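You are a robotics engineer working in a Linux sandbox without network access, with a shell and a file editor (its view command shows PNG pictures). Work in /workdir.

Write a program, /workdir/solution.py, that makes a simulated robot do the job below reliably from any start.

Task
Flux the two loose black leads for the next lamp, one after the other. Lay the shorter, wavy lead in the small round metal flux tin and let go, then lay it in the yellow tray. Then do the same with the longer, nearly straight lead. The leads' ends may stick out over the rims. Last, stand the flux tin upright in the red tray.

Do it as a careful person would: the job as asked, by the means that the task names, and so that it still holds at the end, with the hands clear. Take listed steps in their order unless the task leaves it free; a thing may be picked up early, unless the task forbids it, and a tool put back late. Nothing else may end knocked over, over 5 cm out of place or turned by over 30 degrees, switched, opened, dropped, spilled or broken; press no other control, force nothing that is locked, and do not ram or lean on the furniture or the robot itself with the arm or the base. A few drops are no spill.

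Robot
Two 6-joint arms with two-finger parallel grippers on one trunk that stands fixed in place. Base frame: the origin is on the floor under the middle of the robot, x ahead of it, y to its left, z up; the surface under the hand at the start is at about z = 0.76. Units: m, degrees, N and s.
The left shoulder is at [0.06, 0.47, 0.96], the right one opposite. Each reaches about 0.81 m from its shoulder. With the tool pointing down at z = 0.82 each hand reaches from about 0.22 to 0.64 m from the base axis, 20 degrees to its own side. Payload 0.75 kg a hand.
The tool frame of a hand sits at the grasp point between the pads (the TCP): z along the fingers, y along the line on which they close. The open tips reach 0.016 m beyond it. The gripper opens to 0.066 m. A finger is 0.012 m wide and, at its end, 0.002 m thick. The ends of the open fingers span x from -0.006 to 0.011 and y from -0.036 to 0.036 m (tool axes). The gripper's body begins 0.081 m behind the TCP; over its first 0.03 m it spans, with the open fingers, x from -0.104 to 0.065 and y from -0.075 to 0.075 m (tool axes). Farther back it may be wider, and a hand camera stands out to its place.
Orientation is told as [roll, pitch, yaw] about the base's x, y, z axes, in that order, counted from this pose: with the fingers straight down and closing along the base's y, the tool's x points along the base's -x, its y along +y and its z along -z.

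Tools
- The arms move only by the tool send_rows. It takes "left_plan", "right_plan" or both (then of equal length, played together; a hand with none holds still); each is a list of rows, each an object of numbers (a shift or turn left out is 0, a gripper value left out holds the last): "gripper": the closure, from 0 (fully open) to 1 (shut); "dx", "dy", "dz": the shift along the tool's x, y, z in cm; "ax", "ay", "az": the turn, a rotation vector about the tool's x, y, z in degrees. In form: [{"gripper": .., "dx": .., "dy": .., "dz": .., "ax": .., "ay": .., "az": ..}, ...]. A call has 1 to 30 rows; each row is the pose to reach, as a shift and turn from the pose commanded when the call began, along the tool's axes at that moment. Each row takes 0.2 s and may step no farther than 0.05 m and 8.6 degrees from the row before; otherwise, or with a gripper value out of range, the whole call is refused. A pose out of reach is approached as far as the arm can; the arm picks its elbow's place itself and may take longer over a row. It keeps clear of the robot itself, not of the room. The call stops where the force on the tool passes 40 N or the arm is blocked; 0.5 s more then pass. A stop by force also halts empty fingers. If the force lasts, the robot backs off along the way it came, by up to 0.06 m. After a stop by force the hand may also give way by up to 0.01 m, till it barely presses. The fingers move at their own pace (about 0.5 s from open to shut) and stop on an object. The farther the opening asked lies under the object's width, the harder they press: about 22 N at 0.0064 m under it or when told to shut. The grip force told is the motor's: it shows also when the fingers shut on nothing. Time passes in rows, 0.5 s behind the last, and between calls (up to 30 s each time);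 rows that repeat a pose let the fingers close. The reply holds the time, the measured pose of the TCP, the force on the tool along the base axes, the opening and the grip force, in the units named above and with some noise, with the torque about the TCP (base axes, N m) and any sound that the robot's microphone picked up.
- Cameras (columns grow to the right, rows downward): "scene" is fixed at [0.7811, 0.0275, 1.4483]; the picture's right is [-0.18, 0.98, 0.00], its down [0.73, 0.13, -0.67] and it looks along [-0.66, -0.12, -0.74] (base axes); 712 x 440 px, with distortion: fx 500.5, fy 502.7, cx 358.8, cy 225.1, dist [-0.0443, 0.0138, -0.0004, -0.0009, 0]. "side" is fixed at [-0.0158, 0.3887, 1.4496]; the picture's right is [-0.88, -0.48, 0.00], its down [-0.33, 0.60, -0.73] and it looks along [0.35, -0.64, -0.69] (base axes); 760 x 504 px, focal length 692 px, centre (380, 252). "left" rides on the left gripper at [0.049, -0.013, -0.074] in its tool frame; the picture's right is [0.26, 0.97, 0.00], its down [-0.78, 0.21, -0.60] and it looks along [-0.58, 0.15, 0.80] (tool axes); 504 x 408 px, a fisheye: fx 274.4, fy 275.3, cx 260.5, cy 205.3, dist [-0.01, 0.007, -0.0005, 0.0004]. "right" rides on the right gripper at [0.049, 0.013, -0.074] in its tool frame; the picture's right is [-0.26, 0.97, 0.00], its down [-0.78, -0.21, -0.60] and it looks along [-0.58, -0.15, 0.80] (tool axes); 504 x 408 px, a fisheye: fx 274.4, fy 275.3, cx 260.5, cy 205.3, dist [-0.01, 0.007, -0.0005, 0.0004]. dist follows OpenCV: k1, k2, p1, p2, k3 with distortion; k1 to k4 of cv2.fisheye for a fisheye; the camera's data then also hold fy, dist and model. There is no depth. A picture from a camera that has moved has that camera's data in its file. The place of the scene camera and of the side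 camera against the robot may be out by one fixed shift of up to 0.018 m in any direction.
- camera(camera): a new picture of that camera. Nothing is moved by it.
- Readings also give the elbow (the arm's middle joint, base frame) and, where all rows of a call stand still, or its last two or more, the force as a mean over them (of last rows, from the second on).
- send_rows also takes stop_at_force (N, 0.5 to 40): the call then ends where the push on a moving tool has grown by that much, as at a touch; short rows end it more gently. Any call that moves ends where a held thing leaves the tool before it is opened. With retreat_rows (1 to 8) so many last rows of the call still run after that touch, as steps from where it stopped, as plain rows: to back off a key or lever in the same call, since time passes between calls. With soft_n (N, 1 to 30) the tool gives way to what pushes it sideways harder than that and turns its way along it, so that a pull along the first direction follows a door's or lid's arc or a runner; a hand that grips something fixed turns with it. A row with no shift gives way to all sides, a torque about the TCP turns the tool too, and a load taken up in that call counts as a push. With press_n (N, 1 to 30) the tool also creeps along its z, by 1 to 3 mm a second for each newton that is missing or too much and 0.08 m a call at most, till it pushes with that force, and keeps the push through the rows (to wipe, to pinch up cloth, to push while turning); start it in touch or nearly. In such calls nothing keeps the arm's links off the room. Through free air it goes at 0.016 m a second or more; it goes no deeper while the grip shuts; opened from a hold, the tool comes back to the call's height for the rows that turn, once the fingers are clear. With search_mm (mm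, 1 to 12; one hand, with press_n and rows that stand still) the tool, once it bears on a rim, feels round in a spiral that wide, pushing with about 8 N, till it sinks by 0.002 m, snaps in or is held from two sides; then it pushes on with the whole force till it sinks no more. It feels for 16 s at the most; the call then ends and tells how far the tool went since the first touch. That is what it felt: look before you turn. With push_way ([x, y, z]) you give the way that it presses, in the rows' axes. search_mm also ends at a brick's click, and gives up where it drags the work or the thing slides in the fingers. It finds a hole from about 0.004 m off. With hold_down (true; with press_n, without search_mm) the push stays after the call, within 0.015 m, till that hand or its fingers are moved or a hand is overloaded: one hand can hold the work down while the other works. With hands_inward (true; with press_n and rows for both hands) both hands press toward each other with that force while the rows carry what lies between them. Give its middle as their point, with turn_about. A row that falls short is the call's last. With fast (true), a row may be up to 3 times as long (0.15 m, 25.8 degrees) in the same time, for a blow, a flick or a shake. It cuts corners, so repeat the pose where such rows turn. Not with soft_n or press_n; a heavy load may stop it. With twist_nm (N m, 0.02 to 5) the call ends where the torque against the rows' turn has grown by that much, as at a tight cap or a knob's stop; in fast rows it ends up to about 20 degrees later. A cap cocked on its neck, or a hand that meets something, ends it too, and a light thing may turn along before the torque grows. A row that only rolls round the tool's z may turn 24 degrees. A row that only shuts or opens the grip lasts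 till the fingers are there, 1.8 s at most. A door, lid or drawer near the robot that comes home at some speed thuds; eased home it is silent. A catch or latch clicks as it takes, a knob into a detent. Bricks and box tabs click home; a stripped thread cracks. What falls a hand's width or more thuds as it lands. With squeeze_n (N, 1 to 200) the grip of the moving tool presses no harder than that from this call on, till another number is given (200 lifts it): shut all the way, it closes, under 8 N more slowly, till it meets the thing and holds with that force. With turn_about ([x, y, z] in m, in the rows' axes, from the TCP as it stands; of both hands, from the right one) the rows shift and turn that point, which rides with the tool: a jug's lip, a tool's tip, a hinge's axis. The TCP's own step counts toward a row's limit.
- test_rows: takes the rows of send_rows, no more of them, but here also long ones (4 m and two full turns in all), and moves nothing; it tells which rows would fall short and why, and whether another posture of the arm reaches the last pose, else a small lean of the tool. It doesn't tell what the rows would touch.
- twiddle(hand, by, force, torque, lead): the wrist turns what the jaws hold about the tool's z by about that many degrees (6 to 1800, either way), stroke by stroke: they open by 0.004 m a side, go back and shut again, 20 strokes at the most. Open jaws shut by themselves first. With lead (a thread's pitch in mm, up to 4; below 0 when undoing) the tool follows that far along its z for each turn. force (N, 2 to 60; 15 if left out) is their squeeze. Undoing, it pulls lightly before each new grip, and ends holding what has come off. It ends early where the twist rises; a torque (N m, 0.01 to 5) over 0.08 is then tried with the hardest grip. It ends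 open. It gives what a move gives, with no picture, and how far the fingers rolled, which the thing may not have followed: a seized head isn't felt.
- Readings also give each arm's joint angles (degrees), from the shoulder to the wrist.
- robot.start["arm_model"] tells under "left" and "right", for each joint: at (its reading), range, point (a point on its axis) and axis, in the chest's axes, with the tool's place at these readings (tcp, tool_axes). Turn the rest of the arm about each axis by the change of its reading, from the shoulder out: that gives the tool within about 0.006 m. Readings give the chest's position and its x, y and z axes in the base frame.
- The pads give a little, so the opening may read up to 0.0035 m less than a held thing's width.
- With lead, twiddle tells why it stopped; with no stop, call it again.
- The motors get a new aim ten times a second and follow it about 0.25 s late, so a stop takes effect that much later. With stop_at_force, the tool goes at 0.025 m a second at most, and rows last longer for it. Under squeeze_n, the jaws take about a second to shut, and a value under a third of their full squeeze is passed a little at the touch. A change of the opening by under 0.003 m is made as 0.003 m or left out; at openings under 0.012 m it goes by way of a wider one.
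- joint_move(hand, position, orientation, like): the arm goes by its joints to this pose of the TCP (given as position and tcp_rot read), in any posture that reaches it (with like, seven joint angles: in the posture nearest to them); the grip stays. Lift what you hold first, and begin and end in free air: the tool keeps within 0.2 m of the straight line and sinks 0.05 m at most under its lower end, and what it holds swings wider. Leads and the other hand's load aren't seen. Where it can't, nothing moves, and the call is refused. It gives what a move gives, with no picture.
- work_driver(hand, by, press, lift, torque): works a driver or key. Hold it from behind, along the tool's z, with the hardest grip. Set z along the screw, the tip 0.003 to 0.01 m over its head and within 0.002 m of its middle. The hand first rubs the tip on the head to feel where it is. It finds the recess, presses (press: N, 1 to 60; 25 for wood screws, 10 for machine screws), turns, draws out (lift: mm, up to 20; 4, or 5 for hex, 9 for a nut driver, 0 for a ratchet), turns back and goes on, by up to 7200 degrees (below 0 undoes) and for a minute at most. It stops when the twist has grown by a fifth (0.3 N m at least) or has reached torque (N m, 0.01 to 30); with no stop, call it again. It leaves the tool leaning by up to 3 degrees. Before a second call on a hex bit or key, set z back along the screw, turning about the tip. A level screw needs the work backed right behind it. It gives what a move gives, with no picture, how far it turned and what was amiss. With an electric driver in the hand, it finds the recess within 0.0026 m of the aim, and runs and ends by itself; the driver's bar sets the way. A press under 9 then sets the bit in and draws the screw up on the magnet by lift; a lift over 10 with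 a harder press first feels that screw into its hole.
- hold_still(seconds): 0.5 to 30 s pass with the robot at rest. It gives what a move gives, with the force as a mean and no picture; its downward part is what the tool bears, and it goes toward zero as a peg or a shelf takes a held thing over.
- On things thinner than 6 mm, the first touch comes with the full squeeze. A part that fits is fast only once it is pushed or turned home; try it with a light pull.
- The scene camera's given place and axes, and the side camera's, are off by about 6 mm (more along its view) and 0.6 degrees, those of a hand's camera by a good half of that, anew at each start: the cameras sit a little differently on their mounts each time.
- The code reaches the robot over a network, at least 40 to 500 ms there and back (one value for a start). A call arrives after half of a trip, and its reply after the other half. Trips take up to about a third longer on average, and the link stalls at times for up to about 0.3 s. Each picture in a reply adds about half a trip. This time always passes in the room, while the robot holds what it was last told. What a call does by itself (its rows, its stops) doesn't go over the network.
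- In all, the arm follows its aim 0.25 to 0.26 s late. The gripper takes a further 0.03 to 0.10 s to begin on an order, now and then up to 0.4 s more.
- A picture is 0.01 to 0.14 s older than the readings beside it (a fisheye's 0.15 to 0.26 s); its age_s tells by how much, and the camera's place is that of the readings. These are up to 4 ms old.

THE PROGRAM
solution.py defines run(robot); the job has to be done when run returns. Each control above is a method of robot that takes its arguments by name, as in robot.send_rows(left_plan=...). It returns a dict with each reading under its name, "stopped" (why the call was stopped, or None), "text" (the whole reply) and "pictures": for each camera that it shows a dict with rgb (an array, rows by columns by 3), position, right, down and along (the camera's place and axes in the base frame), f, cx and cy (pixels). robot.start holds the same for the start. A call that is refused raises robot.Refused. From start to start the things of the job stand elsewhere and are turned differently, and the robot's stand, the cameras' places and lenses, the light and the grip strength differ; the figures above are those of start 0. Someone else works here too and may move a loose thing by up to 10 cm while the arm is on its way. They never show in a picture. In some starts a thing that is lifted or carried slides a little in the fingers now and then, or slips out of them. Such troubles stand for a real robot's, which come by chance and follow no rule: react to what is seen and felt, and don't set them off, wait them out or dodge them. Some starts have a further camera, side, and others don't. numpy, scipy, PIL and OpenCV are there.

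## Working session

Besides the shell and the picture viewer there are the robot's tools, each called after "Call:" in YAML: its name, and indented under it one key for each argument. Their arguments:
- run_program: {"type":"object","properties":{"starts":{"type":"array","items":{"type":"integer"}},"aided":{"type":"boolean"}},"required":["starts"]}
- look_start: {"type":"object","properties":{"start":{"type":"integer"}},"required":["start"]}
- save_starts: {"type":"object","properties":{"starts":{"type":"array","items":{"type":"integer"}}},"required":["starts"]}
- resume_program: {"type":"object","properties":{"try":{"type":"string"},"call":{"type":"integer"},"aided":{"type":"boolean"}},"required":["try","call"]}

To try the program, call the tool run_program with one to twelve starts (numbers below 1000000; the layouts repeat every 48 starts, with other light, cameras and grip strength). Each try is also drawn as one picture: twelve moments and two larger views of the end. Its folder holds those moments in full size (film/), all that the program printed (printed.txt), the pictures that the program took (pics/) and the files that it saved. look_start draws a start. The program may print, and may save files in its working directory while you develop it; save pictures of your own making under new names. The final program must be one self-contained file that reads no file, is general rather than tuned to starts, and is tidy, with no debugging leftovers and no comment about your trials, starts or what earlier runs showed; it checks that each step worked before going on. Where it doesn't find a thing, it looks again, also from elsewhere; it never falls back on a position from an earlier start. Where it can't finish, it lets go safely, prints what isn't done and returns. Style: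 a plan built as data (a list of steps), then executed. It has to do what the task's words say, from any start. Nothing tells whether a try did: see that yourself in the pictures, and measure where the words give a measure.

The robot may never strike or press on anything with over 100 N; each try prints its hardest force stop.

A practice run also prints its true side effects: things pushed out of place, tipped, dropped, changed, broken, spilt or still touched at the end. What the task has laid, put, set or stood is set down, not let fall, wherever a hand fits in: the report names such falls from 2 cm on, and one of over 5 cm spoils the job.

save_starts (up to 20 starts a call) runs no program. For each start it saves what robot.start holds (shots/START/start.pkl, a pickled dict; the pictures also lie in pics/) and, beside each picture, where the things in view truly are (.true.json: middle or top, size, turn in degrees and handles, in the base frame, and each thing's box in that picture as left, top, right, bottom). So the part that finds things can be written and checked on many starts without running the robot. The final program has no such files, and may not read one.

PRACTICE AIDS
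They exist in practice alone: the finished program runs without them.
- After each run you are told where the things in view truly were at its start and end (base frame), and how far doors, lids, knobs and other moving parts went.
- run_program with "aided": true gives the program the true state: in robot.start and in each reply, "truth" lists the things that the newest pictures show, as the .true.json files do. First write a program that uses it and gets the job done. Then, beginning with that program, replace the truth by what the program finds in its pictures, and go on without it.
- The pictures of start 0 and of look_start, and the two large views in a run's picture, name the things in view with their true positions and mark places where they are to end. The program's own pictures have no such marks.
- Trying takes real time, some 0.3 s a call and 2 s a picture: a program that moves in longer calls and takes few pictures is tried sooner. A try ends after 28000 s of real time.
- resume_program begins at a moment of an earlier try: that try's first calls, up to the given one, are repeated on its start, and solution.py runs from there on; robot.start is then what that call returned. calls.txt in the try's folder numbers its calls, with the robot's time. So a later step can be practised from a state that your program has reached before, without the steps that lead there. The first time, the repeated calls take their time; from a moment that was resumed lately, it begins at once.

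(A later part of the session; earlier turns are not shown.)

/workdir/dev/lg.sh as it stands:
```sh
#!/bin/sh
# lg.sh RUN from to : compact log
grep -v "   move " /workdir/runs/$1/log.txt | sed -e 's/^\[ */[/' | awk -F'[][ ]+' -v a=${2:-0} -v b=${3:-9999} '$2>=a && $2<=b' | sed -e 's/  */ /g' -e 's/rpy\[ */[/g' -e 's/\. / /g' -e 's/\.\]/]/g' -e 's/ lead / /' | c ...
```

Call:
run_program:
  starts: [15,57,58,63,99,101,104,105]
  aided: true

```text
start 15: the program ran to its end; ended at 442 s after 199 calls; force stops 0; side effects: none; picture: runs/024_start15/film.png
truly, at the start (base frame, m): threaded housing wire middle [0.351, 0.072, 0.765], turned 72.0 degrees; flux tin middle [0.295, -0.067, 0.771], turned 120.0 degrees; yellow parts tray middle [0.482, 0.067, 0.774], turned -170.0 degrees; connector lead middle [0.402, -0.254, 0.762], turned 103.0 degrees; red scrap tray middle [0.51, -0.08, 0.774], turned -90.0 degrees; board offcut middle [0.331, 0.213, 0.761], turned -124.0 degrees; board offcut middle [0.322, 0.231, 0.761], turned -96.0 degrees; long-nose pliers middle [0.524, 0.227, 0.766], turned -90.0 degrees; long-nose pliers handle middle [0.49, 0.235, 0.766], turned to 0.0 degrees (shut 14.0, open 0.0); board offcut middle [0.299, 0.249, 0.761], turned 173.0 degrees; bag of black screws middle [0.474, 0.285, 0.773]; wire stripper middle [0.412, 0.312, 0.764], turned -88.0 degrees; wire stripper handle middle [0.347, 0.311, 0.765], turned to -0.0 degrees (shut 38.0, open 0.0); board offcut middle [0.323, 0.327, 0.761], turned -176.0 degrees; bag of nylon washers middle [0.519, 0.326, 0.777]; insulating tape roll middle [0.578, 0.311, 0.768], turned -90.0 degrees
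truly, at the end (base frame, m): threaded housing wire middle [0.494, 0.066, 0.772], turned 161.0 degrees; flux tin middle [0.51, -0.076, 0.775], turned 58.0 degrees; yellow parts tray middle [0.488, 0.072, 0.774], turned -170.0 degrees; connector lead middle [0.479, 0.061, 0.78], turned -121.0 degrees; red scrap tray middle [0.512, -0.078, 0.774], turned -90.0 degrees; board offcut middle [0.323, 0.327, 0.761], turned -176.0 degrees; wire stripper handle middle [0.347, 0.311, 0.765], turned to -0.0 degrees (shut 38.0, open 0.0); led strip middle [0.312, 0.439, 0.764], turned -88.0 degrees; led strip middle [0.302, 0.44, 0.763], turned 94.0 degrees; led strip middle [0.328, 0.452, 0.766], turned -90.0 degrees; board offcut middle [0.299, 0.249, 0.761], turned 173.0 degrees; led strip middle [0.293, 0.47, 0.761], turned -90.0 degrees; board offcut middle [0.322, 0.231, 0.761], turned -96.0 degrees; wire stripper middle [0.412, 0.312, 0.764], turned -88.0 degrees; led strip middle [0.328, 0.478, 0.762], turned -91.0 degrees; led strip middle [0.337, 0.483, 0.766], turned -90.0 degrees
truly, parts that move: long-nose pliers handle turns from 14 (shut) to 0 (open) degrees: 0 at the start, 0 to 0 on the way, 0 at the end; wire stripper handle turns from 38 (shut) to 0 (open) degrees: -0 at the start, -0 to -0 on the way, -0 at the end; solder reel turns from 0 (shut) to 360 (open) degrees: -0 at the start, -0 to -0 on the way, -0 at the end; tester switch turns from -11 (shut) to 11 (open) degrees: -11 at the start, -11 to -11 on the way, -11 at the end; tester clamp arm turns from 0 (shut) to 105 (open) degrees: 105 at the start, 105 to 105 on the way, 105 at the end; fan switch turns from -11 (shut) to 11 (open) degrees: -11 at the start, -11 to -11 on the way, -11 at the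 end; fan rotor turns from 0 (shut) to 360 (open) degrees: 0.1 at the start, 0.1 to 0.1 on the way, 0.1 at the end
All done.
calls 199 pics 41 t 442.1 real 791

start 57: the program ran to its end; ended at 530 s after 280 calls; force stops 0; side effects: pigtail was dropped, not set down; connector lead was let fall 6 cm into its place; picture: runs/024_start57/film.png
truly, at the start (base frame, m): threaded housing wire middle [0.263, 0.155, 0.765], turned -152.0 degrees; flux tin middle [0.325, -0.053, 0.771], turned -41.0 degrees; yellow parts tray middle [0.407, 0.089, 0.774], turned -110.0 degrees; connector lead middle [0.366, -0.245, 0.762], turned 59.0 degrees; red scrap tray middle [0.46, -0.08, 0.774], turned -90.0 degrees; tester switch middle [0.542, -0.26, 0.786], turned to -11.0 degrees (shut -11.0, open 11.0); board offcut middle [0.281, 0.213, 0.761], turned -124.0 degrees; board offcut middle [0.272, 0.231, 0.761], turned -96.0 degrees; board offcut middle [0.249, 0.249, 0.761], turned 173.0 degrees; long-nose pliers middle [0.474, 0.227, 0.766], turned -90.0 degrees; long-nose pliers handle middle [0.44, 0.235, 0.766], turned to 0.0 degrees (shut 14.0, open 0.0); bag of black screws middle [0.424, 0.285, 0.773]; wire stripper middle [0.362, 0.312, 0.764], turned -88.0 degrees; wire stripper handle middle [0.297, 0.311, 0.765], turned to -0.0 degrees (shut 38.0, open 0.0); fan switch middle [0.454, -0.42, 0.776], turned to -11.0 degrees (shut -11.0, open 11.0); board offcut middle [0.273, 0.327, 0.761], turned -176.0 degrees
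truly, at the end (base frame, m): threaded housing wire middle [0.413, 0.094, 0.772], turned -140.0 degrees; flux tin middle [0.46, -0.076, 0.775], turned -64.0 degrees; yellow parts tray middle [0.406, 0.09, 0.774], turned -109.0 degrees; connector lead middle [0.385, 0.071, 0.785], turned 53.0 degrees; red scrap tray middle [0.46, -0.079, 0.774], turned -90.0 degrees; wire stripper handle middle [0.297, 0.311, 0.765], turned to -0.0 degrees (shut 38.0, open 0.0); board offcut middle [0.273, 0.327, 0.761], turned -176.0 degrees; soldering iron middle [0.426, 0.55, 0.861], turned 52.0 degrees; wire stripper middle [0.362, 0.312, 0.764], turned -88.0 degrees; led strip middle [0.262, 0.439, 0.764], turned -88.0 degrees; led strip middle [0.278, 0.452, 0.766], turned -90.0 degrees; led strip middle [0.252, 0.44, 0.763], turned 94.0 degrees; led strip middle [0.319, 0.469, 0.765], turned 106.0 degrees; board offcut middle [0.249, 0.249, 0.761], turned 173.0 degrees; led strip middle [0.303, 0.478, 0.763], turned 89.0 degrees; led strip middle [0.287, 0.483, 0.766], turned -90.0 degrees
truly, parts that move: tester switch turns from -11 (shut) to 11 (open) degrees: -11 at the start, -11 to -11 on the way, -11 at the end; long-nose pliers handle turns from 14 (shut) to 0 (open) degrees: 0 at the start, 0 to 0 on the way, 0 at the end; wire stripper handle turns from 38 (shut) to 0 (open) degrees: -0 at the start, -0 to -0 on the way, -0 at the end; fan switch turns from -11 (shut) to 11 (open) degrees: -11 at the start, -11 to -11 on the way, -11 at the end; solder reel turns from 0 (shut) to 360 (open) degrees: -0 at the start, -0 to -0 on the way, -0 at the end; tester clamp arm turns from 0 (shut) to 105 (open) degrees: 105 at the start, 105 to 105 on the way, 105 at the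 end; fan rotor turns from 0 (shut) to 360 (open) degrees: 0.1 at the start, 0.1 to 0.1 on the way, 0.1 at the end
Taking the straight lead into the yellow tray: the left arm was stopped: stopped in row 8 (left hand): the held thing left the tool; the commanded pose is now the measured one.
While letting go: the straight lead isn't in the fingers.
Taking the straight lead into the yellow tray: the left arm was stopped: stopped in row 21 (left hand): the held thing left the tool; the commanded pose is now the measured one.
While letting go: the straight lead isn't in the fingers.
Taking the straight lead into the yellow tray: the left arm was stopped: stopped in row 5 (left hand): the held thing left the tool; the commanded pose is now the measured one.
While letting go: the straight lead isn't in the fingers.
All done.
calls 280 pics 65 t 530.0 real 959

start 58: the program ran to its end; ended at 381 s after 212 calls; force stops 0; side effects: none; picture: runs/024_start58/film.png
truly, at the start (base frame, m): threaded housing wire middle [0.245, 0.045, 0.764], turned -95.0 degrees; flux tin middle [0.385, -0.015, 0.771], turned -175.0 degrees; yellow parts tray middle [0.461, 0.091, 0.774], turned -6.0 degrees; connector lead middle [0.402, -0.155, 0.762], turned 127.0 degrees; red scrap tray middle [0.51, -0.08, 0.774], turned -90.0 degrees; tester switch middle [0.592, -0.26, 0.786], turned to -11.0 degrees (shut -11.0, open 11.0); board offcut middle [0.331, 0.213, 0.761], turned -124.0 degrees; board offcut middle [0.322, 0.231, 0.761], turned -96.0 degrees; fan switch middle [0.504, -0.42, 0.776], turned to -11.0 degrees (shut -11.0, open 11.0); board offcut middle [0.299, 0.249, 0.761], turned 173.0 degrees; tester clamp arm middle [0.724, -0.2,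 0.876], turned to 105.0 degrees (shut 0.0, open 105.0); solder reel middle [0.68, -0.03, 0.808], turned to -0.0 degrees (shut 0.0, open 360.0); fan rotor middle [0.55, -0.46, 0.844], turned to 0.1 degrees (shut 0.0, open 360.0); wire stripper handle middle [0.347, 0.311, 0.765], turned to -0.0 degrees (shut 38.0, open 0.0); board offcut middle [0.323, 0.327, 0.761], turned -176.0 degrees; wire stripper middle [0.412, 0.312, 0.764], turned -88.0 degrees
truly, at the end (base frame, m): threaded housing wire middle [0.461, 0.097, 0.769], turned -34.0 degrees; flux tin middle [0.51, -0.076, 0.775], turned 126.0 degrees; yellow parts tray middle [0.461, 0.091, 0.774], turned -6.0 degrees; connector lead middle [0.443, 0.104, 0.78], turned 154.0 degrees; red scrap tray middle [0.512, -0.079, 0.774], turned -90.0 degrees; board offcut middle [0.323, 0.327, 0.761], turned -176.0 degrees; wire stripper handle middle [0.347, 0.311, 0.765], turned to -0.0 degrees (shut 38.0, open 0.0); led strip middle [0.312, 0.439, 0.764], turned -88.0 degrees; led strip middle [0.302, 0.44, 0.763], turned 94.0 degrees; led strip middle [0.328, 0.452, 0.766], turned -90.0 degrees; led strip middle [0.293, 0.47, 0.761], turned -90.0 degrees; led strip middle [0.328, 0.478, 0.762], turned -91.0 degrees; led strip middle [0.337, 0.483, 0.766], turned -90.0 degrees; led strip middle [0.369, 0.469, 0.765], turned 106.0 degrees; board offcut middle [0.322, 0.231, 0.761], turned -96.0 degrees; wire stripper middle [0.412, 0.312, 0.764], turned -88.0 degrees
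truly, parts that move: tester switch turns from -11 (shut) to 11 (open) degrees: -11 at the start, -11 to -11 on the way, -11 at the end; fan switch turns from -11 (shut) to 11 (open) degrees: -11 at the start, -11 to -11 on the way, -11 at the end; tester clamp arm turns from 0 (shut) to 105 (open) degrees: 105 at the start, 105 to 105 on the way, 105 at the end; solder reel turns from 0 (shut) to 360 (open) degrees: -0 at the start, -0 to -0 on the way, -0 at the end; fan rotor turns from 0 (shut) to 360 (open) degrees: 0.1 at the start, 0.1 to 0.1 on the way, 0.1 at the end; wire stripper handle turns from 38 (shut) to 0 (open) degrees: -0 at the start, -0 to -0 on the way, -0 at the end; long-nose pliers handle turns from 14 (shut) to 0 (open) degrees: 0 at the start, 0 to 0 on the way, 0 at the end
All done.
calls 212 pics 42 t 380.5 real 717

start 63: the program ran to its end; ended at 384 s after 199 calls; force stops 0; side effects: none; picture: runs/024_start63/film.png
truly, at the start (base frame, m): threaded housing wire middle [0.351, 0.072, 0.765], turned 72.0 degrees; flux tin middle [0.295, -0.067, 0.771], turned 120.0 degrees; yellow parts tray middle [0.482, 0.067, 0.774], turned -170.0 degrees; connector lead middle [0.402, -0.254, 0.762], turned 103.0 degrees; red scrap tray middle [0.51, -0.08, 0.774], turned -90.0 degrees; tester switch middle [0.592, -0.26, 0.786], turned to -11.0 degrees (shut -11.0, open 11.0); fan switch middle [0.504, -0.42, 0.776], turned to -11.0 degrees (shut -11.0, open 11.0); fan rotor middle [0.55, -0.46, 0.844], turned to 0.1 degrees (shut 0.0, open 360.0); board offcut middle [0.331, 0.213, 0.761], turned -124.0 degrees; fume extractor fan middle [0.55, -0.46, 0.837], turned -90.0 degrees; board offcut middle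 [0.322, 0.231, 0.761], turned -96.0 degrees; board offcut middle [0.299, 0.249, 0.761], turned 173.0 degrees; tester clamp arm middle [0.724, -0.2, 0.876], turned to 105.0 degrees (shut 0.0, open 105.0); wire stripper handle middle [0.347, 0.311, 0.765], turned to -0.0 degrees (shut 38.0, open 0.0); marker pen middle [0.34, -0.55, 0.769], turned -10.0 degrees; long-nose pliers middle [0.524, 0.227, 0.766], turned -90.0 degrees
truly, at the end (base frame, m): threaded housing wire middle [0.492, 0.059, 0.777], turned 160.0 degrees; flux tin middle [0.514, -0.077, 0.775], turned 63.0 degrees; yellow parts tray middle [0.482, 0.067, 0.774], turned -169.0 degrees; connector lead middle [0.467, 0.065, 0.789], turned -151.0 degrees; red scrap tray middle [0.512, -0.078, 0.774], turned -90.0 degrees; board offcut middle [0.323, 0.327, 0.761], turned -176.0 degrees; wire stripper handle middle [0.347, 0.311, 0.765], turned to -0.0 degrees (shut 38.0, open 0.0); insulation scrap middle [0.358, 0.346, 0.761], turned -39.0 degrees; insulation scrap middle [0.302, 0.277, 0.761], turned -144.0 degrees; led strip middle [0.312, 0.439, 0.764], turned -88.0 degrees; led strip middle [0.302, 0.44, 0.763], turned 94.0 degrees; led strip middle [0.328, 0.452, 0.766], turned -90.0 degrees; insulation scrap middle [0.342, 0.262, 0.761], turned -122.0 degrees; board offcut middle [0.299, 0.249, 0.761], turned 173.0 degrees; led strip middle [0.293, 0.47, 0.761], turned -90.0 degrees; board offcut middle [0.322, 0.231, 0.761], turned -96.0 degrees
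truly, parts that move: tester switch turns from -11 (shut) to 11 (open) degrees: -11 at the start, -11 to -11 on the way, -11 at the end; fan switch turns from -11 (shut) to 11 (open) degrees: -11 at the start, -11 to -11 on the way, -11 at the end; fan rotor turns from 0 (shut) to 360 (open) degrees: 0.1 at the start, 0.1 to 0.1 on the way, 0.1 at the end; tester clamp arm turns from 0 (shut) to 105 (open) degrees: 105 at the start, 105 to 105 on the way, 105 at the end; wire stripper handle turns from 38 (shut) to 0 (open) degrees: -0 at the start, -0 to -0 on the way, -0 at the end; long-nose pliers handle turns from 14 (shut) to 0 (open) degrees: 0 at the start, 0 to 0 on the way, 0 at the end; solder reel turns from 0 (shut) to 360 (open) degrees: -0 at the start, -0 to -0 on the way, -0 at the end
All done.
calls 199 pics 40 t 384.2 real 686

start 99: the program ran to its end; ended at 297 s after 182 calls; force stops 0; side effects: none; picture: runs/024_start99/film.png
truly, at the start (base frame, m): threaded housing wire middle [0.292, -0.057, 0.764], turned 144.0 degrees; flux tin middle [0.402, -0.116, 0.771], turned 105.0 degrees; yellow parts tray middle [0.446, 0.054, 0.774], turned 172.0 degrees; connector lead middle [0.455, -0.305, 0.762], turned -127.0 degrees; red scrap tray middle [0.51, -0.13, 0.774], turned -90.0 degrees; fan rotor middle [0.55, -0.51, 0.844], turned to 0.1 degrees (shut 0.0, open 360.0); fume extractor fan middle [0.55, -0.51, 0.837], turned -90.0 degrees; fan switch middle [0.504, -0.47, 0.776], turned to -11.0 degrees (shut -11.0, open 11.0); tester switch middle [0.592, -0.31, 0.786], turned to -11.0 degrees (shut -11.0, open 11.0); board offcut middle [0.331, 0.163, 0.761], turned -124.0 degrees; board offcut middle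 [0.322, 0.181, 0.761], turned -96.0 degrees; board offcut middle [0.299, 0.199, 0.761], turned 173.0 degrees; tester clamp arm middle [0.724, -0.25, 0.876], turned to 105.0 degrees (shut 0.0, open 105.0); wire stripper handle middle [0.347, 0.261, 0.765], turned to -0.0 degrees (shut 38.0, open 0.0); board offcut middle [0.323, 0.277, 0.761], turned -176.0 degrees; long-nose pliers middle [0.524, 0.177, 0.766], turned -90.0 degrees
truly, at the end (base frame, m): threaded housing wire middle [0.443, 0.052, 0.769], turned 28.0 degrees; flux tin middle [0.508, -0.128, 0.775], turned 111.0 degrees; yellow parts tray middle [0.446, 0.051, 0.774], turned 172.0 degrees; connector lead middle [0.428, 0.064, 0.784], turned -15.0 degrees; red scrap tray middle [0.511, -0.129, 0.774], turned -90.0 degrees; led strip middle [0.312, 0.389, 0.764], turned -88.0 degrees; led strip middle [0.302, 0.39, 0.763], turned 94.0 degrees; led strip middle [0.328, 0.402, 0.766], turned -90.0 degrees; soldering iron middle [0.476, 0.5, 0.861], turned 52.0 degrees; led strip middle [0.293, 0.42, 0.761], turned -90.0 degrees; led strip middle [0.337, 0.433, 0.766], turned -90.0 degrees; led strip middle [0.328, 0.428, 0.762], turned -91.0 degrees; board offcut middle [0.323, 0.277, 0.761], turned -176.0 degrees; led strip middle [0.368, 0.419, 0.765], turned 106.0 degrees; led strip middle [0.353, 0.428, 0.763], turned 89.0 degrees; wire stripper handle middle [0.347, 0.261, 0.765], turned to -0.0 degrees (shut 38.0, open 0.0)
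truly, parts that move: fan rotor turns from 0 (shut) to 360 (open) degrees: 0.1 at the start, 0.1 to 0.1 on the way, 0.1 at the end; fan switch turns from -11 (shut) to 11 (open) degrees: -11 at the start, -11 to -11 on the way, -11 at the end; tester switch turns from -11 (shut) to 11 (open) degrees: -11 at the start, -11 to -11 on the way, -11 at the end; tester clamp arm turns from 0 (shut) to 105 (open) degrees: 105 at the start, 105 to 105 on the way, 105 at the end; wire stripper handle turns from 38 (shut) to 0 (open) degrees: -0 at the start, -0 to -0 on the way, -0 at the end; long-nose pliers handle turns from 14 (shut) to 0 (open) degrees: 0 at the start, 0 to 0 on the way, 0 at the end; solder reel turns from 0 (shut) to 360 (open) degrees: -0 at the start, -0 to -0 on the way, -0 at the end
All done.
calls 182 pics 35 t 296.7 real 609

start 101: the program ran to its end; ended at 353 s after 202 calls; force stops 0; side effects: none; picture: runs/024_start101/film.png
truly, at the start (base frame, m): threaded housing wire middle [0.257, 0.105, 0.765], turned -110.0 degrees; flux tin middle [0.294, -0.057, 0.771], turned -112.0 degrees; yellow parts tray middle [0.409, 0.075, 0.774], turned -7.0 degrees; connector lead middle [0.369, -0.208, 0.762], turned 39.0 degrees; red scrap tray middle [0.46, -0.08, 0.774], turned -90.0 degrees; tester switch middle [0.542, -0.26, 0.786], turned to -11.0 degrees (shut -11.0, open 11.0); board offcut middle [0.281, 0.213, 0.761], turned -124.0 degrees; tester clamp arm middle [0.674, -0.2, 0.876], turned to 105.0 degrees (shut 0.0, open 105.0); board offcut middle [0.272, 0.231, 0.761], turned -96.0 degrees; long-nose pliers middle [0.474, 0.227, 0.766], turned -90.0 degrees; long-nose pliers handle middle [0.44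, 0.235, 0.766], turned to 0.0 degrees (shut 14.0, open 0.0); fan rotor middle [0.5, -0.46, 0.844], turned to 0.1 degrees (shut 0.0, open 360.0); insulation scrap middle [0.292, 0.262, 0.761], turned -122.0 degrees; fan switch middle [0.454, -0.42, 0.776], turned to -11.0 degrees (shut -11.0, open 11.0); board offcut middle [0.249, 0.249, 0.761], turned 173.0 degrees; bag of black screws middle [0.424, 0.285, 0.773]
truly, at the end (base frame, m): threaded housing wire middle [0.408, 0.089, 0.769], turned -37.0 degrees; flux tin middle [0.46, -0.073, 0.775], turned -130.0 degrees; yellow parts tray middle [0.411, 0.086, 0.774], turned -7.0 degrees; connector lead middle [0.394, 0.1, 0.78], turned 150.0 degrees; red scrap tray middle [0.462, -0.078, 0.774], turned -90.0 degrees; wire stripper handle middle [0.297, 0.311, 0.765], turned to -0.0 degrees (shut 38.0, open 0.0); board offcut middle [0.273, 0.327, 0.761], turned -176.0 degrees; soldering iron middle [0.426, 0.55, 0.861], turned 52.0 degrees; led strip middle [0.262, 0.439, 0.764], turned -88.0 degrees; wire stripper middle [0.362, 0.312, 0.764], turned -88.0 degrees; led strip middle [0.278, 0.452, 0.766], turned -90.0 degrees; led strip middle [0.252, 0.44, 0.763], turned 94.0 degrees; insulation scrap middle [0.292, 0.262, 0.761], turned -122.0 degrees; led strip middle [0.319, 0.469, 0.765], turned 106.0 degrees; board offcut middle [0.249, 0.249, 0.761], turned 173.0 degrees; led strip middle [0.303, 0.478, 0.763], turned 89.0 degrees
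truly, parts that move: tester switch turns from -11 (shut) to 11 (open) degrees: -11 at the start, -11 to -11 on the way, -11 at the end; tester clamp arm turns from 0 (shut) to 105 (open) degrees: 105 at the start, 105 to 105 on the way, 105 at the end; long-nose pliers handle turns from 14 (shut) to 0 (open) degrees: 0 at the start, 0 to 0 on the way, 0 at the end; fan rotor turns from 0 (shut) to 360 (open) degrees: 0.1 at the start, 0.1 to 0.1 on the way, 0.1 at the end; fan switch turns from -11 (shut) to 11 (open) degrees: -11 at the start, -11 to -11 on the way, -11 at the end; wire stripper handle turns from 38 (shut) to 0 (open) degrees: -0 at the start, -0 to -0 on the way, -0 at the end; solder reel turns from 0 (shut) to 360 (open) degrees: -0 at the start, -0 to -0 on the way, -0 at the end
All done.
calls 202 pics 41 t 352.9 real 720

start 104: the program ran to its end; ended at 436 s after 201 calls; force stops 0; side effects: none; picture: runs/024_start104/film.png
truly, at the start (base frame, m): threaded housing wire middle [0.307, 0.12, 0.765], turned 46.0 degrees; flux tin middle [0.329, -0.024, 0.771], turned 36.0 degrees; yellow parts tray middle [0.478, 0.081, 0.774], turned -162.0 degrees; connector lead middle [0.315, -0.151, 0.762], turned -10.0 degrees; red scrap tray middle [0.493, -0.102, 0.774], turned -179.0 degrees; board offcut middle [0.331, 0.213, 0.761], turned -124.0 degrees; board offcut middle [0.322, 0.231, 0.761], turned -96.0 degrees; board offcut middle [0.299, 0.249, 0.761], turned 173.0 degrees; long-nose pliers handle middle [0.49, 0.235, 0.766], turned to 0.0 degrees (shut 14.0, open 0.0); long-nose pliers middle [0.524, 0.227, 0.766], turned -90.0 degrees; bag of black screws middle [0.474, 0.285, 0.773]; wire stripper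 middle [0.412, 0.312, 0.764], turned -88.0 degrees; wire stripper handle middle [0.347, 0.311, 0.765], turned to -0.0 degrees (shut 38.0, open 0.0); board offcut middle [0.323, 0.327, 0.761], turned -176.0 degrees; insulation scrap middle [0.295, 0.32, 0.761], turned -178.0 degrees; insulation scrap middle [0.316, 0.333, 0.761], turned -170.0 degrees
truly, at the end (base frame, m): threaded housing wire middle [0.473, 0.089, 0.769], turned -8.0 degrees; flux tin middle [0.494, -0.101, 0.775], turned -22.0 degrees; yellow parts tray middle [0.476, 0.082, 0.774], turned -162.0 degrees; connector lead middle [0.452, 0.094, 0.78], turned -5.0 degrees; red scrap tray middle [0.495, -0.1, 0.774], turned -179.0 degrees; board offcut middle [0.323, 0.327, 0.761], turned -176.0 degrees; wire stripper handle middle [0.347, 0.311, 0.765], turned to -0.0 degrees (shut 38.0, open 0.0); led strip middle [0.312, 0.439, 0.764], turned -88.0 degrees; led strip middle [0.302, 0.44, 0.763], turned 94.0 degrees; led strip middle [0.328, 0.452, 0.766], turned -90.0 degrees; insulation scrap middle [0.342, 0.262, 0.761], turned -122.0 degrees; led strip middle [0.293, 0.47, 0.761], turned -90.0 degrees; board offcut middle [0.322, 0.231, 0.761], turned -96.0 degrees; wire stripper middle [0.412, 0.312, 0.764], turned -88.0 degrees; led strip middle [0.337, 0.483, 0.766], turned -90.0 degrees; led strip middle [0.369, 0.469, 0.765], turned 106.0 degrees
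truly, parts that move: long-nose pliers handle turns from 14 (shut) to 0 (open) degrees: 0 at the start, 0 to 0 on the way, 0 at the end; wire stripper handle turns from 38 (shut) to 0 (open) degrees: -0 at the start, -0 to -0 on the way, -0 at the end; solder reel turns from 0 (shut) to 360 (open) degrees: -0 at the start, -0 to -0 on the way, -0 at the end; tester switch turns from -11 (shut) to 11 (open) degrees: -11 at the start, -11 to -11 on the way, -11 at the end; fan switch turns from -11 (shut) to 11 (open) degrees: -11 at the start, -11 to -11 on the way, -11 at the end; fan rotor turns from 0 (shut) to 360 (open) degrees: 0.1 at the start, 0.1 to 0.1 on the way, 0.1 at the end; tester clamp arm turns from 0 (shut) to 105 (open) degrees: 105 at the start, 105 to 105 on the way, 105 at the end
All done.
calls 201 pics 42 t 435.3 real 777

start 105: the program ran to its end; ended at 349 s after 199 calls; force stops 0; side effects: none; picture: runs/024_start105/film.png
truly, at the start (base frame, m): threaded housing wire middle [0.263, 0.155, 0.765], turned -152.0 degrees; flux tin middle [0.325, -0.053, 0.771], turned -41.0 degrees; yellow parts tray middle [0.407, 0.089, 0.774], turned -110.0 degrees; connector lead middle [0.366, -0.245, 0.762], turned 59.0 degrees; red scrap tray middle [0.46, -0.08, 0.774], turned -90.0 degrees; tester switch middle [0.542, -0.26, 0.786], turned to -11.0 degrees (shut -11.0, open 11.0); fan rotor middle [0.5, -0.46, 0.844], turned to 0.1 degrees (shut 0.0, open 360.0); fan switch middle [0.454, -0.42, 0.776], turned to -11.0 degrees (shut -11.0, open 11.0); tester clamp arm middle [0.674, -0.2, 0.876], turned to 105.0 degrees (shut 0.0, open 105.0); fume extractor fan middle [0.5, -0.46, 0.837], turned -90.0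 degrees; board offcut middle [0.281, 0.213, 0.761], turned -124.0 degrees; board offcut middle [0.272, 0.231, 0.761], turned -96.0 degrees; board offcut middle [0.249, 0.249, 0.761], turned 173.0 degrees; solder reel middle [0.63, -0.03, 0.808], turned to -0.0 degrees (shut 0.0, open 360.0); long-nose pliers middle [0.474, 0.227, 0.766], turned -90.0 degrees; long-nose pliers handle middle [0.44, 0.235, 0.766], turned to 0.0 degrees (shut 14.0, open 0.0)
truly, at the end (base frame, m): threaded housing wire middle [0.416, 0.093, 0.774], turned -140.0 degrees; flux tin middle [0.462, -0.077, 0.775], turned -62.0 degrees; yellow parts tray middle [0.407, 0.089, 0.774], turned -109.0 degrees; connector lead middle [0.398, 0.112, 0.779], turned 122.0 degrees; red scrap tray middle [0.461, -0.078, 0.774], turned -90.0 degrees; wire stripper handle middle [0.297, 0.311, 0.765], turned to -0.0 degrees (shut 38.0, open 0.0); board offcut middle [0.273, 0.327, 0.761], turned -176.0 degrees; wire stripper middle [0.362, 0.312, 0.764], turned -88.0 degrees; led strip middle [0.261, 0.439, 0.764], turned -88.0 degrees; led strip middle [0.278, 0.452, 0.766], turned -90.0 degrees; led strip middle [0.252, 0.44, 0.763], turned 94.0 degrees; led strip middle [0.318, 0.469, 0.765], turned 106.0 degrees; board offcut middle [0.249, 0.249, 0.761], turned 173.0 degrees; led strip middle [0.303, 0.479, 0.763], turned 89.0 degrees; led strip middle [0.287, 0.483, 0.766], turned -90.0 degrees; bag of black screws middle [0.424, 0.285, 0.773]
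truly, parts that move: tester switch turns from -11 (shut) to 11 (open) degrees: -11 at the start, -11 to -11 on the way, -11 at the end; fan rotor turns from 0 (shut) to 360 (open) degrees: 0.1 at the start, 0.1 to 0.1 on the way, 0.1 at the end; fan switch turns from -11 (shut) to 11 (open) degrees: -11 at the start, -11 to -11 on the way, -11 at the end; tester clamp arm turns from 0 (shut) to 105 (open) degrees: 105 at the start, 105 to 105 on the way, 105 at the end; solder reel turns from 0 (shut) to 360 (open) degrees: -0 at the start, -0 to -0 on the way, -0 at the end; long-nose pliers handle turns from 14 (shut) to 0 (open) degrees: 0 at the start, 0 to 0 on the way, 0 at the end; wire stripper handle turns from 38 (shut) to 0 (open) degrees: -0 at the start, -0 to -0 on the way, -0 at the end
All done.
calls 199 pics 40 t 349.4 real 712
```

```bash
cd /workdir/dev; sh lg.sh 024_start57 95 260 200 | grep -v REPLY | grep -v "examine \(yellow\|red\)"
```

```text
[100 189.7] sink 22 touch=True tipz=759.5 786.8/7 783.6/6 782.5/6 780.6/6 778.8/6 776.9/6 776.5/11 776.4/16 776.4/12 776.5/7
[101 191.4] grip 0.01 -> 0.0103 push 6.2 z 776.2
[104 194.9] sink 6 touch=True tipz=759.1 776.2/6 776.1/10 776.0/15 776.1/8
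[105 196.7] grip 0.0 -> 0.003 push 4.2 z 776.2
[108 202.9] v15 follow flux tin q0.97 s0.96 (325,-49,783.0) [-0 0 0] d[ 0 -0 0] 0.1s TRUE [325 -53 771] yaw -40.0 tilt 0 z [0.76, 0.783]
[108 202.9] lay cost 23.5 (328,-50,800.2) [0 -2 89] open 0.022 thing (324,-45,786.0) [0 0 -90] width 0.003
[115 213.6] sink 11 touch=False tipz=784.4 812.1/6 809.3/5 807.0/6 805.7/5 803.6/5 801.5/6
[116 215.8] grip 0.022 -> 0.0219 push 1.6 z 801.4
[119 219.4] rise 4.2
[121 221.6] rise 2.1
[121 221.6] v16 examine straight q0.96 s1.00 (329,-42,787.7) [-102 -1 88] d[3 2 0] 1.4s TRUE [327 -52 778] yaw 104.0 tilt 0 z [0.768, 0.789]
[121 221.6] result True
[121 221.6] STEP the straight into the yellow tray
[123 226.0] rise 3.9
[125 228.2] rise 1.9
[125 228.2] v17 examine straight q0.95 s1.00 (331,-42,781.9) [95 1 88] d[ 2 0 -6] 1.3s TRUE [327 -52 778] yaw 104.0 tilt 0 z [0.768, 0.789]
[128 246.1] rise 5.3
[130 248.4] rise 0.8
[130 248.4] v18 examine straight q0.98 s1.00 (325,-55,782.2) [84 0 -88] d[ -6 -13 0] 1.4s TRUE [327 -52 778] yaw 104.0 tilt 0 z [0.768, 0.789]
[130 248.4] take left cost 23.0 (325,-54,796.9) [7 -10 -89] open 0.022 grounded False anchor [-2 -2 -3]
[132 256.1] rise -0.6
[132 256.1] v19 follow straight q0.88 s0.88 (324,-52,782.2) [84 0 -88] d[-1 3 -0] 0.1s TRUE [327 -52 778] yaw 104.0 tilt 0 z [0.768, 0.789]
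[133 258.4] grip 0.022 -> 0.0216 push 0.3 z 833.6
[139 265.6] sink 10 touch=False tipz=779.2 806.3/6 802.3/4 800.8/5 798.2/5 796.5/5
[140 267.4] grip 0.0 -> 0.003 push 5.3 z 796.3
[143 272.9] v20 follow yellow tray q0.93 s0.70 (407,85,788.0) [0 0 72] d[0 0 0] 0.2s TRUE [407 89 774] yaw -110.0 tilt 0 z [0.76, 0.788]
[143 272.9] lay cost 21.5 (399,109,801.2) [0 1 -70] open 0.022 thing (397,110,786.7) [77 11 -70] width 0.003
[144 276.8] FAILED the left arm was stopped: stopped in row 8 (left hand): the held thing left the tool; the commanded pose is now the measured one
[144 276.8] thin 0.0
[144 276.8] FAILED the straight isn't in the fingers
[146 280.0] rise 0.5
[146 280.0] v21 examine flux tin q0.90 s1.00 (324,-54,783.0) [-0 0 -0] d[-0 0 0] 0.1s TRUE [325 -53 771] yaw -40.0 tilt 0 z [0.76, 0.783]
[154 295.0] v24 examine straight q0.87 s1.00 (388,122,784.6) [58 7 -64] d[-11 13 -67] 1.3s TRUE [387 127 778] yaw 128.0 tilt 0 z [0.764, 0.793]
[158 301.9] v25 examine straight q0.99 s1.00 (384,127,789.7) [-124 -8 117] d[-4 5 5] 1.2s TRUE [387 127 778] yaw 128.0 tilt 0 z [0.764, 0.793]
[158 301.9] take left cost 16.1 (392,115,796.2) [7 0 -65] open 0.022 grounded False anchor [-12 9 2]
[160 309.7] v26 follow straight q0.88 s0.85 (381,131,789.7) [-124 -8 117] d[-3 4 -0] 0.1s TRUE [387 127 778] yaw 128.0 tilt 0 z [0.764, 0.793]
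[161 312.0] grip 0.022 -> 0.0219 push 4.5 z 834.2
[168 320.4] sink 10 touch=False tipz=779.0 805.7/4 803.5/5 800.9/6 799.6/5 797.3/5 795.9/6
[169 322.2] grip 0.0 -> 0.0025 push 6.5 z 795.7
[171 329.7] FAILED the left arm was stopped: stopped in row 21 (left hand): the held thing left the tool; the commanded pose is now the measured one
[171 329.7] thin 0.0
[171 329.7] FAILED the straight isn't in the fingers
[172 331.5] grip 0.014 -> 0.014 push 1.3 z 842.7
[175 335.6] rise 0.8
[175 335.6] v27 examine flux tin q0.93 s1.00 (327,-55,783.0) [-0 -0 0] d[0 0 0] 0.1s TRUE [325 -53 771] yaw -40.0 tilt 0 z [0.76, 0.783]
[183 350.4] v30 examine straight q0.77 s1.00 (429,85,777.7) [4 19 -144] d[ 32 3 -60] 1.3s TRUE [408 72 790] yaw 49.0 tilt 0 z [0.78, 0.8]
[187 357.3] v31 examine straight q0.88 s1.00 (411,69,789.7) [-83 0 -144] d[-18 -16 12] 1.3s TRUE [408 72 790] yaw 49.0 tilt 0 z [0.78, 0.8]
[187 357.3] take left cost 15.6 (417,74,796.4) [0 0 -144] open 0.022 grounded False anchor [-11 10 -2]
[189 365.5] v32 follow straight q0.84 s1.00 (406,66,789.8) [-83 -0 -145] d[-5 -4 0] 0.0s TRUE [408 72 790] yaw 49.0 tilt 0 z [0.78, 0.8]
[190 367.9] grip 0.022 -> 0.0214 push 2.6 z 834.6
[197 376.6] sink 11 touch=False tipz=779.6 807.0/5 804.8/5 801.9/5 801.1/6 798.7/5 796.6/6
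[198 378.2] grip 0.0 -> 0.003 push 4.1 z 795.5
[200 382.5] FAILED the left arm was stopped: stopped in row 5 (left hand): the held thing left the tool; the commanded pose is now the measured one
[200 382.5] thin 0.0
[200 382.5] FAILED the straight isn't in the fingers
[202 385.7] rise 1.0
[202 385.7] v33 examine flux tin q0.93 s1.00 (327,-55,783.0) [-0 -0 -0] d[ 0 -0 0] 0.1s TRUE [325 -53 771] yaw -40.0 tilt 0 z [0.76, 0.783]
[210 400.4] v36 examine straight q0.73 s1.00 (399,69,788.6) [-91 -1 -142] d[ 23 11 -54] 1.3s TRUE [395 70 789] yaw 51.0 tilt 0 z [0.776, 0.803]
[214 407.0] v37 examine straight q0.75 s1.00 (397,68,788.7) [-90 -2 -142] d[-2 -1 0] 1.1s TRUE [395 70 789] yaw 51.0 tilt 0 z [0.776, 0.803]
[214 407.0] take left cost 21.4 (421,88,795.8) [0 0 -143] open 0.022 grounded False anchor [-35 9 -1]
[216 414.8] v38 follow straight q0.81 s1.00 (403,72,788.7) [-90 -1 -143] d[ 6 4 -0] 0.1s TRUE [395 70 789] yaw 51.0 tilt 0 z [0.776, 0.803]
[217 417.1] grip 0.022 -> 0.0216 push 2.9 z 835.8
[223 424.5] sink 8 touch=False tipz=779.2 803.7/4 801.9/4 800.0/5 798.0/4 796.2/4
[224 426.2] grip 0.0 -> 0.0028 push 4.2 z 795.2
[227 430.6] v39 follow yellow tray q0.96 s0.57 (405,88,788.0) [0 0 74] d[0 0 0] 0.2s TRUE [406 90 774] yaw -109.0 tilt 0 z [0.76, 0.788]
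[227 430.6] lay cost 15.9 (416,98,783.4) [0 -9 -140] open 0.022 thing (392,77,781.5) [-90 -11 -140] width 0.0028
[234 441.6] sink 11 touch=False tipz=766.4 795.8/5 793.8/5 791.6/6 787.5/5 786.8/6 783.8/5
[235 444.0] grip 0.022 -> 0.0216 push 0.3 z 783.5
[240 450.1] v40 examine straight q0.87 s1.00 (385,69,776.9) [136 -13 -141] d[-7 -8 -5] 1.6s TRUE [385 71 785] yaw 53.0 tilt 0 z [0.764, 0.807]
[240 450.1] result True
[240 450.1] STEP the flux tin into the red tray
[242 455.7] rise 1.0
[242 455.7] v41 examine flux tin q0.92 s1.00 (327,-55,783.0) [-0 -0 0] d[-0 -0 0] 0.1s TRUE [325 -53 771] yaw -40.0 tilt 0 z [0.76, 0.783]
[245 468.9] rise 3.5
[245 468.9] v42 examine flux tin q0.97 s0.92 (322,-50,783.0) [-0 -0 0] d[ 0 -0 0] 0.1s TRUE [325 -53 771] yaw -40.0 tilt 0 z [0.76, 0.783]
[245 468.9] take right cost 20.3 (334,-79,789.0) [8 -0 15] open 0.022 grounded False anchor [ 7 -28 -11]
[247 472.5] rise 0.9
[247 472.5] v43 follow flux tin q0.99 s0.88 (324,-50,783.0) [-0 -0 0] d[ 1 -1 0] 0.1s TRUE [325 -53 771] yaw -40.0 tilt 0 z [0.76, 0.783]
[248 474.8] grip 0.022 -> 0.0219 push 3.4 z 823.8
[254 482.3] sink 9 touch=False tipz=773.3 798.9/4 797.1/6 795.2/6 793.2/4 790.1/5
[255 484.0] grip 0.0 -> 0.0032 push 6.2 z 790.1
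[258 489.4] v44 follow red tray q0.97 s0.53 (460,-76,788.0) [0 0 90] d[0 0 0] 0.2s TRUE [460 -80 774] yaw -90.0 tilt 0 z [0.76, 0.788]
[258 489.4] lay cost 19.9 (457,-107,791.9) [8 -0 -12] open 0.022 thing (460,-76,786.0) [0 -0 -27] width 0.003
```

```bash
cd /workdir; cat > solution.py <<'EOF'
def run(robot):
    robot.hold_still(seconds=1)
EOF
sed -n '141,146p;168,173p;197,202p;224,237p' runs/024_start57/calls.txt; grep -E "^\[(14[0-4]|169|17[01]|19[89]|200|22[4-9]|23[0-6]) " runs/024_start57/log.txt | cut -c1-420
```

```text
141 269.3 s send_rows
142 272.9 s send_rows
143 273.1 s camera
144 276.8 s send_rows
145 280.0 s send_rows
146 280.2 s camera
168 320.4 s send_rows
169 322.2 s send_rows
170 324.3 s send_rows
171 329.7 s send_rows
172 331.5 s send_rows
173 333.0 s send_rows
197 376.6 s send_rows
198 378.2 s send_rows
199 380.1 s send_rows
200 382.5 s send_rows
201 385.7 s send_rows
202 385.9 s camera
224 426.2 s send_rows
225 428.2 s send_rows
226 430.6 s send_rows
227 430.9 s camera
228 434.2 s send_rows
229 435.8 s send_rows
230 437.0 s send_rows
231 438.1 s send_rows
232 439.3 s send_rows
233 440.4 s send_rows
234 441.6 s send_rows
235 444.0 s send_rows
236 446.1 s send_rows
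237 447.9 s send_rows
[140 267.4]    grip 0.0 -> 0.003 push 5.3 z 796.3
[143 272.9]   v20 follow yellow tray q0.93 s0.70 (407,85,788.0) rpy[ 0.  0. 72.] d[0. 0. 0.] 0.2s TRUE [407.  89. 774.] yaw -110.0 tilt 0 z [0.76, 0.788]
[143 272.9]  lay cost 21.5 (399,109,801.2) rpy[  0.   1. -70.] open 0.022 thing (397,110,786.7) rpy[ 77.  11. -70.] width 0.003
[144 276.8]    REPLY stopped in row 8 (left hand): the held thing left the tool; the commanded pose is now the measured one {'heard': 'thud', 'stopped in row 8 (left hand)': 'the held thing left the tool; the commanded pose is now the measured one'}
[144 276.8]  FAILED the left arm was stopped: stopped in row 8 (left hand): the held thing left the tool; the commanded pose is now the measured one
[144 276.8]    thin 0.0
[144 276.8]  FAILED the straight lead isn't in the fingers
[169 322.2]    grip 0.0 -> 0.0025 push 6.5 z 795.7
[170 324.3]    move l n=3 err [-1.9  1.6 -1.7] at (387,120,837.5) rpy[  7.   1. -65.] q[-50.  44.  75.   8.  60.  11.]
[171 329.7]    REPLY stopped in row 21 (left hand): the held thing left the tool; the commanded pose is now the measured one {'stopped in row 21 (left hand)': 'the held thing left the tool; the commanded pose is now the measured one'}
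[171 329.7]  FAILED the left arm was stopped: stopped in row 21 (left hand): the held thing left the tool; the commanded pose is now the measured one
[171 329.7]    thin 0.0
[171 329.7]  FAILED the straight lead isn't in the fingers
[198 378.2]    grip 0.0 -> 0.003 push 4.1 z 795.5
[199 380.1]    move l n=3 err [-1.9  1.1 -3.5] at (410,73,832.4) rpy[  -1.    0. -145.] q[-49.  55.  56.   0.  70.  96.]
[200 382.5]    REPLY stopped in row 5 (left hand): the held thing left the tool; the commanded pose is now the measured one {'stopped in row 5 (left hand)': 'the held thing left the tool; the commanded pose is now the measured one'}
[200 382.5]  FAILED the left arm was stopped: stopped in row 5 (left hand): the held thing left the tool; the commanded pose is now the measured one
[200 382.5]    thin 0.0
[200 382.5]  FAILED the straight lead isn't in the fingers
[224 426.2]    grip 0.0 -> 0.0028 push 4.2 z 795.2
[227 430.6]   v39 follow yellow tray q0.96 s0.57 (405,88,788.0) rpy[ 0.  0. 74.] d[0. 0. 0.] 0.2s TRUE [406.  90. 774.] yaw -109.0 tilt 0 z [0.76, 0.788]
[227 430.6]  lay cost 15.9 (416,98,783.4) rpy[   0.   -9. -140.] open 0.022 thing (392,77,781.5) rpy[ -90.  -11. -140.] width 0.0028
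[229 435.8]    move l n=2 err [ 0.9 -0.6  3.4] at (417,98,795.8) rpy[   0.   -9. -140.] q[-43.  56.  62. -10.  64. 102.]
[234 441.6]    sink 11 touch=False tipz=766.4 795.8/5 793.8/5 791.6/6 787.5/5 786.8/6 783.8/5
[235 444.0]    grip 0.022 -> 0.0216 push 0.3 z 783.5
```

Call:
resume_program:
  try: "024_start57"
  call: 169
  aided: true

```text
start 57: the program ran to its end; ended at 324 s after 1 calls; force stops 0; side effects: pigtail is still touched; pigtail was dropped, not set down; connector lead was let fall 6 cm into its place; picture: runs/025_start57/film.png
truly, at the start (base frame, m): threaded housing wire middle [0.263, 0.155, 0.765], turned -152.0 degrees; flux tin middle [0.325, -0.053, 0.771], turned -41.0 degrees; yellow parts tray middle [0.407, 0.089, 0.774], turned -110.0 degrees; connector lead middle [0.366, -0.245, 0.762], turned 59.0 degrees; red scrap tray middle [0.46, -0.08, 0.774], turned -90.0 degrees; tester switch middle [0.542, -0.26, 0.786], turned to -11.0 degrees (shut -11.0, open 11.0); board offcut middle [0.281, 0.213, 0.761], turned -124.0 degrees; board offcut middle [0.272, 0.231, 0.761], turned -96.0 degrees; board offcut middle [0.249, 0.249, 0.761], turned 173.0 degrees; long-nose pliers middle [0.474, 0.227, 0.766], turned -90.0 degrees; long-nose pliers handle middle [0.44, 0.235, 0.766], turned to 0.0 degrees (shut 14.0, open 0.0); bag of black screws middle [0.424, 0.285, 0.773]; wire stripper middle [0.362, 0.312, 0.764], turned -88.0 degrees; wire stripper handle middle [0.297, 0.311, 0.765], turned to -0.0 degrees (shut 38.0, open 0.0); fan switch middle [0.454, -0.42, 0.776], turned to -11.0 degrees (shut -11.0, open 11.0); board offcut middle [0.273, 0.327, 0.761], turned -176.0 degrees
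truly, at the end (base frame, m): threaded housing wire middle [0.415, 0.094, 0.774], turned -140.0 degrees; flux tin middle [0.325, -0.053, 0.771], turned -40.0 degrees; yellow parts tray middle [0.407, 0.089, 0.774], turned -109.0 degrees; connector lead middle [0.386, 0.127, 0.778], turned 128.0 degrees; red scrap tray middle [0.46, -0.08, 0.774], turned -90.0 degrees; long-nose pliers middle [0.474, 0.227, 0.766], turned -90.0 degrees; long-nose pliers handle middle [0.44, 0.235, 0.766], turned to 0.0 degrees (shut 14.0, open 0.0); board offcut middle [0.281, 0.213, 0.761], turned -124.0 degrees; board offcut middle [0.272, 0.231, 0.761], turned -96.0 degrees; bag of black screws middle [0.424, 0.285, 0.773]; wire stripper middle [0.362, 0.312, 0.764], turned -88.0 degrees; board offcut middle [0.249, 0.249, 0.761], turned 173.0 degrees; wire stripper handle middle [0.297, 0.311, 0.765], turned to -0.0 degrees (shut 38.0, open 0.0); bag of nylon washers middle [0.469, 0.326, 0.777]; insulating tape roll middle [0.528, 0.311, 0.768], turned -90.0 degrees; board offcut middle [0.273, 0.327, 0.761], turned -176.0 degrees
truly, parts that move: tester switch turns from -11 (shut) to 11 (open) degrees: -11 at the start, -11 to -11 on the way, -11 at the end; long-nose pliers handle turns from 14 (shut) to 0 (open) degrees: 0 at the start, 0 to 0 on the way, 0 at the end; wire stripper handle turns from 38 (shut) to 0 (open) degrees: -0 at the start, -0 to -0 on the way, -0 at the end; fan switch turns from -11 (shut) to 11 (open) degrees: -11 at the start, -11 to -11 on the way, -11 at the end; solder reel turns from 0 (shut) to 360 (open) degrees: -0 at the start, -0 to -0 on the way, -0 at the end; tester clamp arm turns from 0 (shut) to 105 (open) degrees: 105 at the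 start, 105 to 105 on the way, 105 at the end; fan rotor turns from 0 (shut) to 360 (open) degrees: 0.1 at the start, 0.1 to 0.1 on the way, 0.1 at the end
```

Call:
resume_program:
  try: "016_start24"
  call: 166

```text
start 24: the program ran to its end; ended at 313 s after 1 calls; force stops 0; side effects: connector lead was let fall 5 cm into its place; picture: runs/026_start24/film.png
truly, at the start (base frame, m): threaded housing wire middle [0.298, 0.095, 0.763], turned -167.0 degrees; flux tin middle [0.324, -0.037, 0.771], turned 162.0 degrees; yellow parts tray middle [0.464, 0.089, 0.774], turned -79.0 degrees; connector lead middle [0.292, -0.287, 0.762], turned 139.0 degrees; red scrap tray middle [0.489, -0.148, 0.774], turned 109.0 degrees; board offcut middle [0.331, 0.213, 0.761], turned -124.0 degrees; board offcut middle [0.322, 0.231, 0.761], turned -96.0 degrees; board offcut middle [0.299, 0.249, 0.761], turned 173.0 degrees; tester switch middle [0.592, -0.26, 0.786], turned to -11.0 degrees (shut -11.0, open 11.0); wire stripper handle middle [0.347, 0.311, 0.765], turned to -0.0 degrees (shut 38.0, open 0.0); long-nose pliers handle middle [0.49, 0.235, 0.766], turned to 0.0 degrees (shut 14.0, open 0.0); long-nose pliers middle [0.524, 0.227, 0.766], turned -90.0 degrees; wire stripper middle [0.412, 0.312, 0.764], turned -88.0 degrees; board offcut middle [0.323, 0.327, 0.761], turned -176.0 degrees; bag of black screws middle [0.474, 0.285, 0.773]; fan switch middle [0.504, -0.42, 0.776], turned to -11.0 degrees (shut -11.0, open 11.0)
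truly, at the end (base frame, m): threaded housing wire middle [0.471, 0.091, 0.769], turned -106.0 degrees; flux tin middle [0.323, -0.036, 0.771], turned 162.0 degrees; yellow parts tray middle [0.464, 0.089, 0.774], turned -79.0 degrees; connector lead middle [0.501, 0.044, 0.778], turned -31.0 degrees; red scrap tray middle [0.489, -0.148, 0.774], turned 109.0 degrees; long-nose pliers middle [0.524, 0.227, 0.766], turned -90.0 degrees; long-nose pliers handle middle [0.49, 0.235, 0.766], turned to 0.0 degrees (shut 14.0, open 0.0); board offcut middle [0.331, 0.213, 0.761], turned -124.0 degrees; board offcut middle [0.322, 0.231, 0.761], turned -96.0 degrees; bag of black screws middle [0.474, 0.285, 0.773]; wire stripper middle [0.412, 0.312, 0.764], turned -88.0 degrees; solder reel middle [0.68, -0.03, 0.808], turned to -0.0 degrees (shut 0.0, open 360.0); wire stripper handle middle [0.347, 0.311, 0.765], turned to -0.0 degrees (shut 38.0, open 0.0); bag of nylon washers middle [0.519, 0.326, 0.777]; solder spool holder middle [0.657, -0.024, 0.796], turned -105.0 degrees; marker pen middle [0.34, -0.55, 0.769], turned -10.0 degrees
truly, parts that move: tester switch turns from -11 (shut) to 11 (open) degrees: -11 at the start, -11 to -11 on the way, -11 at the end; wire stripper handle turns from 38 (shut) to 0 (open) degrees: -0 at the start, -0 to -0 on the way, -0 at the end; long-nose pliers handle turns from 14 (shut) to 0 (open) degrees: 0 at the start, 0 to 0 on the way, 0 at the end; fan switch turns from -11 (shut) to 11 (open) degrees: -11 at the start, -11 to -11 on the way, -11 at the end; fan rotor turns from 0 (shut) to 360 (open) degrees: 0.1 at the start, 0.1 to 0.1 on the way, 0.1 at the end; solder reel turns from 0 (shut) to 360 (open) degrees: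 -0 at the start, -0 to -0 on the way, -0 at the end
```

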